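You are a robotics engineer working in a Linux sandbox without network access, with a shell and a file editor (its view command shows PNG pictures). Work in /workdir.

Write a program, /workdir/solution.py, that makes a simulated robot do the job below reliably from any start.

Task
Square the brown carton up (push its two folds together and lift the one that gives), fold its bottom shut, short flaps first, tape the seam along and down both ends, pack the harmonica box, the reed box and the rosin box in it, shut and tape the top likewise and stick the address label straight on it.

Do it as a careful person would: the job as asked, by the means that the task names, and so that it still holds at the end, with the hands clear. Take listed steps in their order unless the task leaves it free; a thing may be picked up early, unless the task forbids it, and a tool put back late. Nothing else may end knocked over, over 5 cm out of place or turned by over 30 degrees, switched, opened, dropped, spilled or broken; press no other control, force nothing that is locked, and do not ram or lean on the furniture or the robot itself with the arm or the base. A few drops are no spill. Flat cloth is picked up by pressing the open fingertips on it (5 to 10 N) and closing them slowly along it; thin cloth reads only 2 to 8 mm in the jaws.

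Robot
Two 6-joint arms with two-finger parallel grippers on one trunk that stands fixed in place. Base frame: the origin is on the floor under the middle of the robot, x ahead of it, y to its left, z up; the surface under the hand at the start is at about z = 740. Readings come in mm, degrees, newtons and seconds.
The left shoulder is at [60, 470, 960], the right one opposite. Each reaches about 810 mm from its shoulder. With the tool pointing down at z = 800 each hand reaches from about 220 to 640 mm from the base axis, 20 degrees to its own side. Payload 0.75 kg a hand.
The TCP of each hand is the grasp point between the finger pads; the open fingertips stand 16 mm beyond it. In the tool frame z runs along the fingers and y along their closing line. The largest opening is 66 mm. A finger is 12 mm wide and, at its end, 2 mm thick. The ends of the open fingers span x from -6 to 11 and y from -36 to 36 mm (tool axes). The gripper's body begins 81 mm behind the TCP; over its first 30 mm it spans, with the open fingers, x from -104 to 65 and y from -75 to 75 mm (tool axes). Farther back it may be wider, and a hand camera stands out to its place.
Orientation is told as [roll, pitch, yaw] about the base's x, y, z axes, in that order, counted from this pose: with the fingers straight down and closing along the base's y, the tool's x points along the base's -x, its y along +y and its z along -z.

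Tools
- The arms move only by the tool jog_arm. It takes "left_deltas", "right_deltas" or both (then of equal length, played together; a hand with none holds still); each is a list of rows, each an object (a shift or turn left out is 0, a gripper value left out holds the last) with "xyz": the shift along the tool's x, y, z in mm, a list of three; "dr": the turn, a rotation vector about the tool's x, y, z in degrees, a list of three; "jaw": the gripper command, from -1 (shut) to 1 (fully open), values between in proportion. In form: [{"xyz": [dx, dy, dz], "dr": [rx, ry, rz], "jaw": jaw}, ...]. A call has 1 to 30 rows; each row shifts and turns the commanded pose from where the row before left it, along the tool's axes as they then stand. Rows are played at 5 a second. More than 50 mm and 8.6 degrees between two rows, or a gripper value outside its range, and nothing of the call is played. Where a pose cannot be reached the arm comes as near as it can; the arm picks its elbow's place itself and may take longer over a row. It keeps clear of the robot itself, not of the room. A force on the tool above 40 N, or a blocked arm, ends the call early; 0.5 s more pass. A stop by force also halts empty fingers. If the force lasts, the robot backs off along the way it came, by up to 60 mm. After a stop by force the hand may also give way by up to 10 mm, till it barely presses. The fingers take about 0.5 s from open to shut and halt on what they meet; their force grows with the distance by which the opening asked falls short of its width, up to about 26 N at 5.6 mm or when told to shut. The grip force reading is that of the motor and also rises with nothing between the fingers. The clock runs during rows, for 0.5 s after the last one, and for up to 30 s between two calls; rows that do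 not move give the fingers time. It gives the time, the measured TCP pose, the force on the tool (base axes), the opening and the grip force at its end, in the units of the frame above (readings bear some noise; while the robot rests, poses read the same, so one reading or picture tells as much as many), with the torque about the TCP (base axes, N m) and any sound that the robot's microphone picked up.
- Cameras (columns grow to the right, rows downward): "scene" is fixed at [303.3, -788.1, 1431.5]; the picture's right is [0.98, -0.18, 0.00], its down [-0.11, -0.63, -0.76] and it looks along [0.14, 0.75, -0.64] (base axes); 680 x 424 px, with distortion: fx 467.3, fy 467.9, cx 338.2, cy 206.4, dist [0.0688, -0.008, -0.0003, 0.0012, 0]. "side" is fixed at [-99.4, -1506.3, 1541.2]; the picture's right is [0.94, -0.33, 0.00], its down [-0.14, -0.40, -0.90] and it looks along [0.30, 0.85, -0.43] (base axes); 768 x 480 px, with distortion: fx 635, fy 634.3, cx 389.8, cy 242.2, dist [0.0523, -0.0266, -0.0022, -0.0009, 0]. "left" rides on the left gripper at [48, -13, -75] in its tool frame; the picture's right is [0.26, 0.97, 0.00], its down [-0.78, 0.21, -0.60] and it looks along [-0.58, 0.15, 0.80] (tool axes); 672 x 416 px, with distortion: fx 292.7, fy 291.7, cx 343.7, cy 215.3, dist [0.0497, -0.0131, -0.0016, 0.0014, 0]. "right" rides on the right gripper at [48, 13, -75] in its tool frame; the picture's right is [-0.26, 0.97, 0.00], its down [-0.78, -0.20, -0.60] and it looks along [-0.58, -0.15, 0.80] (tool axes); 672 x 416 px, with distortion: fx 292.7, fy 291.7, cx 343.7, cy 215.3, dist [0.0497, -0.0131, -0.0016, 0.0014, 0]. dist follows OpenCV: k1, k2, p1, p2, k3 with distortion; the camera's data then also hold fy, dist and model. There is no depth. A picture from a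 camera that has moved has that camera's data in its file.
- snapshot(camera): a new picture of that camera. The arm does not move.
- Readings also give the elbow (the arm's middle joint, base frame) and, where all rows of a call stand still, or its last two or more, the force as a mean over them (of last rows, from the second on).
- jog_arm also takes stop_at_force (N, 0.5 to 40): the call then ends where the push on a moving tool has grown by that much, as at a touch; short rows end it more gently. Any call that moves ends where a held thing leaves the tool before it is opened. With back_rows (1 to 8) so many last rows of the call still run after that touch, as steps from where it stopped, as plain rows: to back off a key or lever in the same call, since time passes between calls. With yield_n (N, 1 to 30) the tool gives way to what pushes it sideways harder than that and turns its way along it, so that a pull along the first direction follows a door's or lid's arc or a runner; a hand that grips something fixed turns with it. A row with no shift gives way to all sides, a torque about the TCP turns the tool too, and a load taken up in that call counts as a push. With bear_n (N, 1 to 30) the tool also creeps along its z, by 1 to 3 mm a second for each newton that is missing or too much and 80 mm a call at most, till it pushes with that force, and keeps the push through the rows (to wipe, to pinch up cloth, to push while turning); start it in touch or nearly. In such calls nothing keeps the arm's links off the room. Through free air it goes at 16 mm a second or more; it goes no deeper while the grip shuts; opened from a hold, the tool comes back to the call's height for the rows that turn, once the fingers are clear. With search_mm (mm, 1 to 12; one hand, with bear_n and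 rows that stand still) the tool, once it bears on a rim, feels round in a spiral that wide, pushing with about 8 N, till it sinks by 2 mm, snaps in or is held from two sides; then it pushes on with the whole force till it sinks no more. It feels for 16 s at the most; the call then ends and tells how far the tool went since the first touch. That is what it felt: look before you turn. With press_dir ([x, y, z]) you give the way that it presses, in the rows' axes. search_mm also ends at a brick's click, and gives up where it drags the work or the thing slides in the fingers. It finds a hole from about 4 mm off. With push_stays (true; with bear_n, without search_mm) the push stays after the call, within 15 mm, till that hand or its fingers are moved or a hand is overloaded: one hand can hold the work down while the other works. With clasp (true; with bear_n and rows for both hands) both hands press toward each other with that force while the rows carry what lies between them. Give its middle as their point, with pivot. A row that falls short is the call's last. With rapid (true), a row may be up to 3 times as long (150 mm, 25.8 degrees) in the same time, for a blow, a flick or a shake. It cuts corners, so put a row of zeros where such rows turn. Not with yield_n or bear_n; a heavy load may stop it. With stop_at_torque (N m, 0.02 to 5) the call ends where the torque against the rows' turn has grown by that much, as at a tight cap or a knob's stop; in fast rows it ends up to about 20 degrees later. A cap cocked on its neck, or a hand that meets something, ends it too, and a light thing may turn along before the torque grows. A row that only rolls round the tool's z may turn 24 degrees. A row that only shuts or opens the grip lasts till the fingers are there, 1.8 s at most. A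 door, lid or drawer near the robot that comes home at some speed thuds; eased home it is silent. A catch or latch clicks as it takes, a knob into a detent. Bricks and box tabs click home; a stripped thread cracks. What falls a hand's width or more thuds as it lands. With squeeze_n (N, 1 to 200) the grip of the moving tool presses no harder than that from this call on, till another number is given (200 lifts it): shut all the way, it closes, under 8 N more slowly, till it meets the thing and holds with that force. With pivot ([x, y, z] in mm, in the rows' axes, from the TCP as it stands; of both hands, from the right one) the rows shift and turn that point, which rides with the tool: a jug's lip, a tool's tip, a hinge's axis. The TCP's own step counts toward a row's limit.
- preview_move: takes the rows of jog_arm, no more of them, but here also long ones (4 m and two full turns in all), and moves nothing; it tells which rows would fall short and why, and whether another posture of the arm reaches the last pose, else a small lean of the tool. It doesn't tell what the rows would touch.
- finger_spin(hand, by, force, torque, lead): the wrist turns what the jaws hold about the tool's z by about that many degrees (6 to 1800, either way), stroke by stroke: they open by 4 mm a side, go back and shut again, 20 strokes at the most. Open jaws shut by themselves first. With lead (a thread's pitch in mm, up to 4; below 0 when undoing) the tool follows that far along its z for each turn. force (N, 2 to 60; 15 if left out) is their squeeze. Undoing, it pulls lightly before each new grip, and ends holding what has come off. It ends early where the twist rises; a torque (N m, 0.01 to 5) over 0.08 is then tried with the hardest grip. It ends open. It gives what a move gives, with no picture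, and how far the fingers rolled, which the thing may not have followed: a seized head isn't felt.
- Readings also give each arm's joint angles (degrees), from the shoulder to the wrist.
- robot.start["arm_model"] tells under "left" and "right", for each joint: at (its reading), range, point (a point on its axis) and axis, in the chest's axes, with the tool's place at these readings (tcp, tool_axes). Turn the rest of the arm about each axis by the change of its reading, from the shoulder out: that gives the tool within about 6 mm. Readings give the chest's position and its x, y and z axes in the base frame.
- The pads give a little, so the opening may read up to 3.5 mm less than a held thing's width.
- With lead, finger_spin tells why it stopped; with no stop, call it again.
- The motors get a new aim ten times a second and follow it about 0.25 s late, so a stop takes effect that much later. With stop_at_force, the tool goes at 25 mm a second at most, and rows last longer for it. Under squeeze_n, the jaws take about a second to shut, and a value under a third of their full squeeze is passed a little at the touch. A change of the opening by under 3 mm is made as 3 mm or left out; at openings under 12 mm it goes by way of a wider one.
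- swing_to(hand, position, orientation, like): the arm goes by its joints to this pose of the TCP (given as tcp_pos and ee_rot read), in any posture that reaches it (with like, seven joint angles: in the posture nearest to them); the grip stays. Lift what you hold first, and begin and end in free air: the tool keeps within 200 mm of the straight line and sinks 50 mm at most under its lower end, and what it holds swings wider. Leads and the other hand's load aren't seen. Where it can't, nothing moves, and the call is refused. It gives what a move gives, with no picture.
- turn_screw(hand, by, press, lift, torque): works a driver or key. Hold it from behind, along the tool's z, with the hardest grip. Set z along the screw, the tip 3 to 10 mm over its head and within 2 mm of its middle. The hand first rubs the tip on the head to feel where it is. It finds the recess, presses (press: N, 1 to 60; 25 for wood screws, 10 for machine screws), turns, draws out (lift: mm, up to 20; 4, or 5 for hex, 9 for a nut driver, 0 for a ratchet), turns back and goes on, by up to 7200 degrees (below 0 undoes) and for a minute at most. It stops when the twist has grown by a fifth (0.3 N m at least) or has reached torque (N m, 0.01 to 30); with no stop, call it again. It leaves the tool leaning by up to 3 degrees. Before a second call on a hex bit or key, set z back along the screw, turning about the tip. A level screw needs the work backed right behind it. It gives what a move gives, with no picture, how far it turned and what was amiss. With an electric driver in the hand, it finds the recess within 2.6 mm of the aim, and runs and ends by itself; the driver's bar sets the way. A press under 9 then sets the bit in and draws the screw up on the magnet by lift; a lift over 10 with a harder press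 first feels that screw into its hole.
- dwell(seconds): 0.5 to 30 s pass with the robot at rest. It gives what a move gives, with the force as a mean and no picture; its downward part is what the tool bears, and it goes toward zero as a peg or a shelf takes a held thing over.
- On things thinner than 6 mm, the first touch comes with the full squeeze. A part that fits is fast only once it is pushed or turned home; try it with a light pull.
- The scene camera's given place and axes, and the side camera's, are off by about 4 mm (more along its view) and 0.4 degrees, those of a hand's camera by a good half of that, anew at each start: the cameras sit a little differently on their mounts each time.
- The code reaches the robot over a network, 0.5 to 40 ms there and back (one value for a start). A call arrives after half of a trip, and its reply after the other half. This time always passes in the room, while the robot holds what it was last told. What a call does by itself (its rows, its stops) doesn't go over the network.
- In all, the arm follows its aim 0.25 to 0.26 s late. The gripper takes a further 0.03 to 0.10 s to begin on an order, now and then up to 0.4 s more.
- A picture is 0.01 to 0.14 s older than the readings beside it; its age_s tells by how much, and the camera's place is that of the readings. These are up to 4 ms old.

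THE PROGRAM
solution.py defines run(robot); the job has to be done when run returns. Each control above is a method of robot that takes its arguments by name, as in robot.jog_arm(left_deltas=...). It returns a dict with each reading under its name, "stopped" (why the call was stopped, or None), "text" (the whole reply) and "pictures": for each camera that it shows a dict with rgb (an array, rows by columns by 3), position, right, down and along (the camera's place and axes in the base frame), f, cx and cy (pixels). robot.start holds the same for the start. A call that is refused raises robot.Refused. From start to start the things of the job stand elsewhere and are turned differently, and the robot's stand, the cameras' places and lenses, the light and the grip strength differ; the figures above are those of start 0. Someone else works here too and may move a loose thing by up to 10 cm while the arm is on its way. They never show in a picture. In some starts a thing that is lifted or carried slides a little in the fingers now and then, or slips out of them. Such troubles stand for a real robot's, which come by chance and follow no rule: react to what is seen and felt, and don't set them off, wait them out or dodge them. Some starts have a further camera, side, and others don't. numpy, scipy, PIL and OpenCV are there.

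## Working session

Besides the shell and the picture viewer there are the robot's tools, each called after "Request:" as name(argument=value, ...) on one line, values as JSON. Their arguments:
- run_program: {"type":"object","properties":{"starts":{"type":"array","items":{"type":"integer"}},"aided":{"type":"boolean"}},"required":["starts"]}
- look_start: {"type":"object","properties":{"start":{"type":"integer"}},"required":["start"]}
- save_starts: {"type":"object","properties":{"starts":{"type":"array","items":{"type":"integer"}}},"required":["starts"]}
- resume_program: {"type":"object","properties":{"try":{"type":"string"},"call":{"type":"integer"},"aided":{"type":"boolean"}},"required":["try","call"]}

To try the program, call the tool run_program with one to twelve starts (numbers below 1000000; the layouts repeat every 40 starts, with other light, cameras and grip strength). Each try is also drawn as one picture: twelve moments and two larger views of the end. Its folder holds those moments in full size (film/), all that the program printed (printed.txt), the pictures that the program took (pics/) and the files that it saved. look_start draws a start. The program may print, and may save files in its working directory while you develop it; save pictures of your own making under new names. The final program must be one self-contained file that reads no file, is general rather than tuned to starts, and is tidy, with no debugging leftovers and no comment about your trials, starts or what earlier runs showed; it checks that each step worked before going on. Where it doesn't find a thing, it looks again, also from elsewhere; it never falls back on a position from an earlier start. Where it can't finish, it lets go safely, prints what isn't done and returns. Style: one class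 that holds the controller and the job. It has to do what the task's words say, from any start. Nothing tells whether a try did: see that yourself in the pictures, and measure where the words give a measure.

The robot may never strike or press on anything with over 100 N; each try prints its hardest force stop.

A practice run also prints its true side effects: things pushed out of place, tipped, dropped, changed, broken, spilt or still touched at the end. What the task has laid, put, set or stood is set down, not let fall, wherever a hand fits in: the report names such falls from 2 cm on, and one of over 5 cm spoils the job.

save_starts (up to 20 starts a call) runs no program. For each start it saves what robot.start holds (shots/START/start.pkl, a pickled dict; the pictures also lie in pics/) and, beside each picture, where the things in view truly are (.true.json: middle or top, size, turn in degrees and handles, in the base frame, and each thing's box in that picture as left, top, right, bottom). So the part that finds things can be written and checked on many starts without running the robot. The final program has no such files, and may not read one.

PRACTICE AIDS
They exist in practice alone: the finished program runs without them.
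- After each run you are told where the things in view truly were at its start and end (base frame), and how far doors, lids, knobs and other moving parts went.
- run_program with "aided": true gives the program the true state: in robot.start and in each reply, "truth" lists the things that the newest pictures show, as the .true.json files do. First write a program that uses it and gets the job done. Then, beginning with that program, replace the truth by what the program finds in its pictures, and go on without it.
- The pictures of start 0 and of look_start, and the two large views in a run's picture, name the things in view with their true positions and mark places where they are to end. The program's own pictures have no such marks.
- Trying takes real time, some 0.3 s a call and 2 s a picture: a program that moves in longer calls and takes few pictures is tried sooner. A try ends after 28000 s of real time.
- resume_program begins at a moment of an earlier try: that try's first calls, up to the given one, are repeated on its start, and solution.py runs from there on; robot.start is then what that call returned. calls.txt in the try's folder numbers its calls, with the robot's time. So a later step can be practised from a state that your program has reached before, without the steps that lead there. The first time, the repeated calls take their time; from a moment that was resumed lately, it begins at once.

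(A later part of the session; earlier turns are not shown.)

```bash
cd /workdir && wc -l work/src/*.py && cat work/build.sh
```

```text
   46 work/src/00_head.py
  227 work/src/10_geom.py
   42 work/src/11_moves.py
  138 work/src/12_shapes.py
  306 work/src/20_ctl.py
  127 work/src/30_see.py
  130 work/src/35_survey.py
  117 work/src/40_plan.py
   68 work/src/50_square.py
   37 work/src/52_stand.py
   68 work/src/55_clasp.py
   68 work/src/58_pack.py
   99 work/src/60_fold.py
   83 work/src/70_tape.py
   24 work/src/80_label.py
 1580 total
#!/bin/bash
cat /workdir/work/src/*.py > /workdir/work/job.py
```

```bash
cd /workdir && cat work/src/00_head.py work/src/10_geom.py work/src/11_moves.py work/src/12_shapes.py
```

```text
"""Squares a flat carton, tapes its bottom, packs three boxes, tapes its top and labels it."""
import itertools
import math
from types import SimpleNamespace

import cv2
import numpy as np
from scipy.sparse.csgraph import dijkstra
from scipy.spatial.transform import Rotation

# Lengths are in mm, angles in degrees. A pose is a pair (position, axes as columns).
TABLE = 740.0
LEFT, RIGHT = HANDS = ("left", "right")
SIDE = {LEFT: -1, RIGHT: 1}
SHOULDER = {LEFT: np.array([60.0, 470, 960]), RIGHT: np.array([60.0, -470, 960])}
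UPPER_ARM, FOREARM, HAND, ELBOW_OFFSET = 305.9, 300.0, 199.8, 11.31
LIMITS = np.array([[-175.0, 175], [-104, 70], [2, 178], [-175, 175], [-105, 126], [-175, 175]])
FRICTION_LAG = np.array([0.27, 0.5, 0.48, 0.15, 0.15, 0.33])
SOFTNESS = np.array([0.8, 0.32, 0.31, 0.7, 0.4, 2.5])  # degrees that a joint gives for each N m
FLANGE = np.array([[0.0, 0, 1], [0, 1, 0], [-1, 0, 0]])
DOWN = np.diag([-1.0, 1, -1])
UP = np.array([0.0, 0, 1])
OPENING = 66.0
# Half sizes of the squared carton: along its seam, across it, up its walls and up to the edges of its open flaps.
LENGTH, BREADTH, WALL, TALL = 123.5, 88.5, 50.5, 137.0
UPRIGHT = 102.5  # the height of its walls' tops when it stands on its shut bottom
ITEMS = {"reed box": (85, 52, 26), "harmonica box": (115, 40, 30), "rosin box": (55, 45, 28)}
ITEM_COLOURS = {"reed box": "yellow", "harmonica box": "red", "rosin box": "green"}
# The tape gun in its own frame, x from its handle to its nose: its roller's middle, and all of it as balls.
ROLLER = np.array([141.5, -49.5, 0])
GUN = np.array([(x, -16.5, 0, 19) for x in (-140, -110, -80)] + [(38, 9.5, 0, 58), (100, -30, 0, 32), (141.5, -49.5, 0, 27)])
GUN_BOXES = (((-84, -16.5, -7), (138, 24, 44)), ((38, 9.5, 0), (104, 104, 54)), ((118, -28, 0), (72, 68, 58)))
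FEEDER_BOXES = (((27, 0, -38), (122, 122, 76)), ((-44, 0, 0), (28, 78, 4)))  # in the label's frame
# Colours, after division by the table's: the direction and the length of (red - green, green - blue).
HUES = {"brown": (50, 0.3), "red": (8, 0.65), "yellow": (76, 0.75), "green": (142, 0.42), "blue": (237, 0.43)}
CELL = 6
GRID = np.stack(np.meshgrid(np.arange(100.0, 860, CELL), np.arange(-800.0, 560, CELL), indexing="ij"), axis=2)
# How far an arm's joints and shoulder may be off their readings, and the places and axes of fixed and hand cameras.
ARM_SPREAD = np.array([0.8, 0.3, 0.35, 2.5, 1.5, 2.6, 4, 1.2, 1.6])
SKEW_SPREAD = np.array([[4, 4, 8, 0.4, 0.4, 0.4], [1.6, 1.6, 3.5, 0.2, 0.2, 0.15]])
# Joint angles: at rest, and those from which the hand cameras survey the table with the wrists turned in many ways.
REST = np.array([0.0, -30, 115, 0, 70, 0])
SURVEY = {LEFT: ((72, 18, 71, -38, 67, -122), (71, 30, 49, -51, 104, -137), (51, 20, 97, 98, 28, 14), (37, 46, 42, 42, 90, -33),
                 (13, 21, 92, 84, 62, 101), (-7, 8, 88, 51, 99, 29), (-6, -16, 116, 42, 56, 131)),
          RIGHT: ((67, 34, 58, -24, 101, 100), (76, 7, 104, -54, 86, -85), (56, -5, 140, -74, 62, -67), (-18, 12, 130, 71, 88, -11),
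                  (-48, -1, 97, 53, 90, 103), (-57, -27, 134, 56, 61, 91), (-35, -23, 108, -1, 77, -139))}


def vec(*values):
    return np.array(values, float)


def unit(v):
    return np.asarray(v, float) / np.linalg.norm(v)


def sin(angle):
    return math.sin(math.radians(angle))


def cos(angle):
    return math.cos(math.radians(angle))


def wrap(angle, period=360):
    return (angle + period / 2) % period - period / 2


def heading(v):
    return math.degrees(math.atan2(v[1], v[0]))


def rx(a):
    return np.array([[1, 0, 0], [0, cos(a), -sin(a)], [0, sin(a), cos(a)]])


def ry(a):
    return np.array([[cos(a), 0, sin(a)], [0, 1, 0], [-sin(a), 0, cos(a)]])


def rz(a):
    return np.array([[cos(a), -sin(a), 0], [sin(a), cos(a), 0], [0, 0, 1]])


def turn(rotvec):
    return cv2.Rodrigues(np.radians(np.asarray(rotvec, float)))[0]


def turn_between(a, b):
    """The rotation vector that takes axes a to axes b, told in a."""
    return np.degrees(Rotation.from_matrix(a.T @ b).as_rotvec())


def lean(azimuth, tilt, roll=0):
    """Tool axes that point down, leaned by tilt toward azimuth and rolled about the fingers."""
    return rz(azimuth) @ ry(-tilt) @ DOWN @ rz(roll)


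def tip_at(point, axes):
    """The pose that puts the shut fingertips over a point, their lowest corner at its height."""
    low = min(axes[2] @ vec(x, y, 16) for x in (-5, 9) for y in (-2, 2))
    middle = axes @ vec(2, 0, 16)
    return np.asarray(point, float) - vec(middle[0], middle[1], low), axes


def touching(point, axes, toward):
    """The pose in which the shut fingertips, coming toward a face, meet it at a point."""
    corner = vec(2, 0, 16) + np.clip(5 * axes.T @ toward, -1, 1) * (7, 2, 0)
    return point - axes @ corner, axes


def give(hand, q, force, point):
    """How far the soft joints turn under a force on a point of the tool."""
    (tcp, axes), elbow, wrist, joints = linkage(hand, q)
    levers = tcp + axes @ point - np.array([SHOULDER[hand]] * 2 + [elbow] + [wrist] * 3)
    return SOFTNESS * np.sum(np.cross(levers / 1000, force) * joints, axis=1)


def pressing(hand, pose, force, point=(0, 0, 16)):
    """The pose to aim at so that the soft arm, held at this pose, pushes with this force at a point of the tool."""
    for q in inverse(hand, pose):
        return forward(hand, q + give(hand, q, force, point))
    return pose


def shifted(pose, by):
    return pose[0] + by, pose[1]


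def backed(pose, by):
    """The pose drawn back along the fingers."""
    return shifted(pose, -by * pose[1][:, 2])


def placed(frame, pose):
    """A pose that is told in a frame, in the frame's own terms."""
    return frame[0] + frame[1] @ pose[0], frame[1] @ pose[1]


def seen_from(frame, pose):
    """A pose as it is told in a frame."""
    return (pose[0] - frame[0]) @ frame[1], frame[1].T @ pose[1]


def camera_pose(picture):
    axes = np.column_stack([picture["right"], picture["down"], picture["along"]])
    return vec(*picture["position"]), Rotation.from_matrix(axes).as_matrix()


def linkage(hand, q):
    """TCP pose, elbow, wrist and the axes of the six joints."""
    s = SIDE[hand]
    waist = rz(s * q[0])
    elbow = SHOULDER[hand] + UPPER_ARM * (waist @ ry(q[1] + ELBOW_OFFSET))[:, 2]
    fore = waist @ ry(q[1] + q[2] - 90)
    wrist = elbow + FOREARM * fore[:, 0]
    bent = fore @ rx(s * q[3]) @ ry(q[4])
    axes = bent @ rx(s * q[5]) @ FLANGE
    joints = [s * UP, waist[:, 1], waist[:, 1], s * fore[:, 0], bent[:, 1], s * bent[:, 0]]
    return (wrist + HAND * axes[:, 2], axes), elbow, wrist, joints


def forward(hand, q):
    return linkage(hand, q)[0]


def inverse(hand, pose):
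    """The joint angles, within their limits, that reach a pose: none, one or two sets."""
    s = SIDE[hand]
    w = pose[0] - HAND * pose[1][:, 2] - SHOULDER[hand]
    reach, out = np.linalg.norm(w), math.hypot(w[0], w[1])
    if not 120 < reach < UPPER_ARM + FOREARM - 1:
        return []
    upper = math.degrees(math.atan2(out, w[2])
                         - math.acos((UPPER_ARM ** 2 + reach ** 2 - FOREARM ** 2) / (2 * UPPER_ARM * reach)))
    slope = math.degrees(math.atan2(UPPER_ARM * cos(upper) - w[2], out - UPPER_ARM * sin(upper)))
    m = (rz(heading(w)) @ ry(slope)).T @ pose[1] @ FLANGE.T
    bend = math.degrees(math.acos(min(1, max(-1, m[0, 0]))))
    first, last = heading((-m[2, 0], m[1, 0])), heading((m[0, 2], m[0, 1]))
    arm = (s * heading(w), upper - ELBOW_OFFSET, slope + 90 - upper + ELBOW_OFFSET)
    both = (vec(*arm, s * first, bend, s * last), vec(*arm, s * wrap(first + 180), -bend, s * wrap(last + 180)))
    return [q for q in both if slack(q) >= 0]


def slack(q):
    """How far the joints are from their limits."""
    return min((q - LIMITS[:, 0]).min(), (LIMITS[:, 1] - q).min())


def legs(a, b):
    """The way between two sets of joint angles, split so that the forearm doesn't roll while the wrist is straight."""
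    if a[4] * b[4] >= 0:
        return [(a, b)]
    straight = a + (b - a) * a[4] / (a[4] - b[4])
    first, last = (straight + (end - straight) * min(1, 12 / abs(end[4])) * (1, 1, 1, 0, 1, 1) for end in (a, b))
    return [(a, first), (first, last), (last, b)]


def strides(hand, a, b):
    """Joint angles from a to b in steps that fit a row."""
    tcps = np.array([forward(hand, q)[0] for q in np.linspace(a, b, 5)])
    d = np.abs(b - a)
    n = math.ceil(max(4 * np.linalg.norm(np.diff(tcps, axis=0), axis=1).max() / 35,
                      (d[0] + abs((b - a)[1:3].sum()) + d[3:].sum()) / 8, d.max() / 7, 1))
    return list(np.linspace(a, b, n + 1)[1:])


def sag(hand, q):
    """How far the arm's own weight bends each of its soft joints."""
    (tcp, axes), elbow, wrist, joints = linkage(hand, q)
    mass = tcp - axes @ vec(30, 0, 100)
    arms = [(elbow + wrist + mass) / 3 - SHOULDER[hand], (wrist + mass) / 2 - elbow] + [mass - wrist] * 3
    levers = [(j[1] * a[0] - j[0] * a[1]) / 1000 for j, a in zip(joints[1:], arms)]
    return vec(0, *levers) * (0, 3.0, 2.1, 4.5, 2.2, 2.5)


def distance(a, b):
    """The least distance between two sets of balls (x, y, z, radius)."""
    return (np.linalg.norm(a[:, None, :3] - b[:, :3], axis=2) - a[:, 3:] - b[:, 3]).min()


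def part(ways, first, last=None):
    return {hand: poses[first:last] for hand, poses in ways.items()}


def block(middle, size, yaw=0):
    """An obstacle, which is a list of upright boxes."""
    return [(vec(*middle), rz(yaw), vec(*size) / 2)]


def blocks(frame, *boxes):
    """An obstacle made of boxes (middle, size) that are told in a frame."""
    return [(frame[0] + frame[1] @ middle, frame[1], vec(*size) / 2) for middle, size in boxes]


def room_between(balls, boxes):
    """The least distance between balls (x, y, z, radius) and boxes."""
    if not boxes:
        return math.inf
    middles, axes, halves = (np.array(parts) for parts in zip(*boxes))
    out = np.abs((balls[:, :3] - middles[:, None]) @ axes) - halves[:, None]
    return (np.linalg.norm(np.maximum(out, 0), axis=2) + np.minimum(out.max(axis=2), 0) - balls[:, 3]).min()


def carried(frame, balls):
    """Balls that are told in a frame, in the frame's own terms."""
    return np.column_stack([frame[0] + balls[:, :3] @ frame[1].T, balls[:, 3]])


def level(x, y, z, yaw):
    return vec(x, y, z), rz(yaw)


def yaw_of(frame):
    return heading(frame[1][:, 0])


def lattice(xs, ys, zs, radius=4):
    return np.array([(*p, radius) for p in itertools.product(xs, ys, zs)], float)


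def rim_of(length, breadth, heights):
    """Points round a rectangle of these half sizes, as balls."""
    xs, ys = (np.linspace(-half, half, int(half / 14) + 2) for half in (length, breadth))
    return np.vstack([lattice(xs, ys[[0, -1]], heights, 0), lattice(xs[[0, -1]], ys, heights, 0)])


# The gripper as balls (x, y, z, radius) in the tool frame.
GRIPPER = np.vstack([
    lattice((-16, 16), np.linspace(-72, 72, 7), (-77, -96)), lattice((-113, -88, -64), (-20, 20), (-97, -134)),
    lattice((48, 62), (-28, 0, 28), (-74, -89)), lattice((-24, 26), (-26, 26), (-48,)),
    lattice((-8,), (0,), (-112,), 34), lattice((0,), (0,), (-145, -175, -205), 37)])
FINGER = np.array([(2, 1, 10, 6), (2, 5, -6, 11), (2, 11, -26, 17)], float)
GUN_GRASP = vec(-38, -16.5, -3), lean(0, 45, 180)  # the right hand's pose in the gun's frame


# ---- The hands' poses for squaring, told from the flat carton's left fold: x along it, y away from the carton

LEFT_FOLD = level(-205, 0, 0, 90)
SHIFT = 45  # how far the opening carton is slid to the right, away from the left hand


def stop(roll, push=0.35, slid=0, back=0, up=0):
    """The left fingertips on the table against the left fold."""
    return tip_at((-14 * push, 2 - 10 * push - slid + back, up - 4), lean(-85, 33 + slid / 3.5, roll))


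def poke(angle, push, back=0, up=0):
    """The right fingertips' corner against the right fold, which is raised by angle."""
    tool = lean(np.interp(angle, (10, 45), (65, 80)), np.interp(angle, (10, 50), (40, 45)))
    return tip_at((-6 * push, -240 - 171 * cos(angle) + 26 * push * cos(angle / 2) - back,
                   171 * sin(angle) - 26 * push * sin(angle / 2) + up - 0.5), tool)


def fork(roll, angle, slid=0, push=0.35, back=0, up=0):
    """The open right fingers astride the raised fold."""
    tool = lean(90, 18, roll)
    lower = vec(0, -240 - slid - 170 * cos(angle) - 3 * sin(angle) + 20 * cos(max(angle, 72)) / sin(max(angle, 72)),
                170 * sin(angle) - 14)
    upright = np.interp(angle, (70, 82), (0, 1))
    press = (1 - upright) * 26 * push * vec(-0.2, cos(angle / 2), -0.35 * sin(angle / 2)) + upright * vec(0, 1, -7)
    return lower + press + vec(0, 33 * cos(18) - back, 33 * sin(18) + up) - tool @ vec(2, 0, 16), tool


def stopping(roll):
    return [stop(roll, 0, 0, 12, 40), stop(roll, 0, 0, 12, 4), stop(roll, 0, SHIFT, 0, 4)]


def poking():
    return [poke(0, 0, 12, 70), poke(0, 0, 10), poke(30, 0), poke(65, 0)]


def forking(roll, angle=14):
    return [fork(roll, angle, 0, 0, 30, 70), fork(roll, angle, 0, 0, 25, 8), fork(roll, 45), fork(roll, 70),
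            fork(roll, 70, SHIFT), fork(roll, 100, SHIFT), fork(roll, 138, SHIFT)]


# ---- The shapes of things, as lists of convex solids in their own frames

def cuboid(xs, ys, zs):
    return np.array(list(itertools.product(xs, ys, zs)), float)


def drum(x, y, radius, zs):
    return np.array([(x + radius * cos(a), y + radius * sin(a), z) for a in range(0, 360, 15) for z in zs])


def panels(angle, upper, lower):
    """The walls and flaps of the standing carton about its middle, from its near wall round by the right one."""
    slant = 170 * vec(cos(angle), sin(angle), 0)
    corners = [vec(-120, -85, 0), vec(120, -85, 0), vec(120, -85, 0) + slant, vec(-120, -85, 0) + slant]
    solids = []
    for k, (length, half, direction) in enumerate(((240, WALL, 0), (170, 47, angle), (240, WALL, 180), (170, 47, angle + 180))):
        parts = [cuboid((0, length), (-3.5, 0), (-half, half))]
        for end, fold in ((1, upper[k]), (-1, lower[k])):
            flap = cuboid((3, length - 3), (-1.75, 1.75), (0, end * 86)) @ rx(-end * fold).T
            parts.append(flap + (0, -1.75, end * half))
        solids += [corners[k] + solid @ rz(direction).T for solid in parts]
    return solids


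def flat_shape():
    """What is seen of the flat carton from above, about the middle of its underside."""
    def plate(xs, ys):
        return np.array([(x, y, np.interp(x, (-205, -35), (7, 13))) for x in xs for y in ys])

    return ([plate((-205, -35), (-47, 47)), plate((-35, 205), (-WALL, WALL))]
            + [solid for s in (-1, 1) for solid in (plate((-202, -38), (47 * s, 133 * s)), plate((-32, 202), (WALL * s, 136.5 * s)),
                                                    cuboid((-202, -38), (125 * s, 136.5 * s), (3.5,)))])


def tube_shape(angle):
    return [solid @ rx(90).T for solid in panels(angle, (0,) * 4, (0,) * 4)]


def upturned_shape(*flaps):
    return [solid - WALL * UP for solid in panels(90, flaps, (0,) * 4)]


def upright_shape(*flaps):
    return [solid - WALL * UP for solid in panels(90, flaps, (90,) * 4)]


def box_shape(size):
    return lambda: [cuboid(*[(0.4 - length / 2, length / 2 - 0.4) for length in size])]


def gun_shape():
    """The blue parts of the tape gun: its handle and the hub of its roll."""
    return [cuboid((-153, -24), (-26.5, -6.5), (-14, 14)), drum(38, 9.5, 37, (24,))]


def label_shape():
    return [cuboid((-57, 57), (-38, 38), (0,))]


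def thing(shape, colour, frame, extras=(), spread=(50, 50, 0, 0, 0, 30)):
    """Something to find. spread tells how far its place, its turn and its extras may be from what is given."""
    return SimpleNamespace(shape=shape, colour=colour, frame=frame, extras=vec(*extras), agreement=0,
                           spread=vec(*spread, *[30] * (6 + len(extras) - len(spread))))


# ---- Pictures

def project(view, eye, points):
    """The pixels at which a camera sees points."""
    local = (points - eye[0]) @ eye[1]
    x, y = (local[:, :2] / np.maximum(local[:, 2:], 1)).T
    k1, k2, p1, p2, k3 = view.distortion
    square = np.minimum(x * x + y * y, 3)
    gain = 1 + square * (k1 + square * (k2 + square * k3))
    return view.centre + view.focal * np.column_stack([x * gain + 2 * p1 * x * y + p2 * (square + 2 * x * x),
                                                      y * gain + 2 * p2 * x * y + p1 * (square + 2 * y * y)])


def sample(image, pixels, beyond=0):
    """An image's values at an array of rows of pixels."""
    return cv2.remap(image, np.clip(pixels, -99, 9999).astype(np.float32), None, cv2.INTER_LINEAR, borderValue=(beyond,) * 3)


def likeness(view, colour):
    """An image that is about 1 where a picture has a colour, and 0 or less where it is grey or has another hue."""
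    if colour not in view.likeness:
        red, green, blue = cv2.split(view.balanced)
        if colour == "white":
            view.likeness[colour] = 2 * np.minimum(np.minimum(red, green), blue) - 2
        else:
            hue, strength = HUES[colour]
            along = (red - green) * cos(hue) + (green - blue) * sin(hue)
            across = cv2.blur((red - green) * sin(hue) - (green - blue) * cos(hue), (3, 3))
            view.likeness[colour] = np.maximum(along - 3 * np.maximum(np.abs(across) - 0.04 - 0.2 * along, 0), -0.03) / strength
            if colour in ITEM_COLOURS.values():  # the print on the small boxes is filled in
                view.likeness[colour] = cv2.morphologyEx(view.likeness[colour], cv2.MORPH_CLOSE, np.ones((9, 9)))
    return view.likeness[colour]


def outline(solids, eye, spacing):
    """Points on the outline of solids as eye sees them: for each two corners, and how far it lies from one to the other."""
    local = (np.vstack(solids) - eye[0]) @ eye[1]
    flat = local[:, :2] / np.maximum(local[:, 2:], 1)
    firsts = np.cumsum([0] + [len(solid) for solid in solids])
    rings = [a + cv2.convexHull(flat[a:b].astype(np.float32), returnPoints=False)[:, 0]
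             for a, b in zip(firsts, firsts[1:]) if local[a:b, 2].min() > 20]
    found = [(i, j, (k + 0.5) / count) for ring in rings for i, j in zip(ring, np.roll(ring, -1))
             for count in [min(round(np.linalg.norm(flat[j] - flat[i]) / spacing + 0.3), 20)] for k in range(count)]
    i, j, share = np.array(found).reshape(-1, 3).T
    i, j = i.astype(int), j.astype(int)
    seen = local[i] + share[:, None] * (local[j] - local[i])
    outward = (flat[j] - flat[i])[:, ::-1] * (1, -1)
    beside = seen[:, :2] / seen[:, 2:] + 0.25 * spacing * outward / np.linalg.norm(outward, axis=1, keepdims=True)
    free = np.ones(len(i), bool)
    for ring in rings:
        sides = flat[np.roll(ring, -1)] - flat[ring]
        free &= (((beside[:, None] - flat[ring]) * sides[:, ::-1] * (1, -1)).sum(axis=2) > 0).any(axis=1)
    return i[free], j[free], share[free, None]


def edges(view, colour, pixels, outward, reach):
    """For each pixel how far outward the colour ends most sharply, whether it does end, and whether it is in sight."""
    steps = np.arange(-reach - 2, reach + 2.1, 0.5)
    lines = pixels[:, None] + outward[:, None] * steps[:, None]
    values, hidden = sample(likeness(view, colour), lines), sample(view.hidden, lines, 1) > 0
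    if colour == "white":
        hidden = sample(0 * view.hidden, lines, 1) > 0
    values = np.minimum(values, 1.4)
    drop = (values[:, 1:-7] + values[:, 2:-6] + values[:, 3:-5] - values[:, 5:-3] - values[:, 6:-2] - values[:, 7:-1]) / 3
    clean = (values[:, 8:] < 0.55 * values[:, :-8]) & ~hidden[:, 8:] & ~hidden[:, :-8]
    best = np.clip(np.argmax(drop * clean * (1 - 0.4 * np.abs(steps[4:-4]) / reach), axis=1), 1, drop.shape[1] - 2)
    rows = np.arange(len(best))
    before, at, after = (drop[rows, best + k] for k in (-1, 0, 1))
    fine = np.clip(0.5 * (before - after) / np.minimum(before - 2 * at + after, -1e-6), -1, 1)
    middle = len(steps) // 2
    return steps[4 + best] + 0.5 * fine, clean[rows, best] & (at > 0.12), ~hidden[:, middle - 4:middle + 5].any(axis=1)
```

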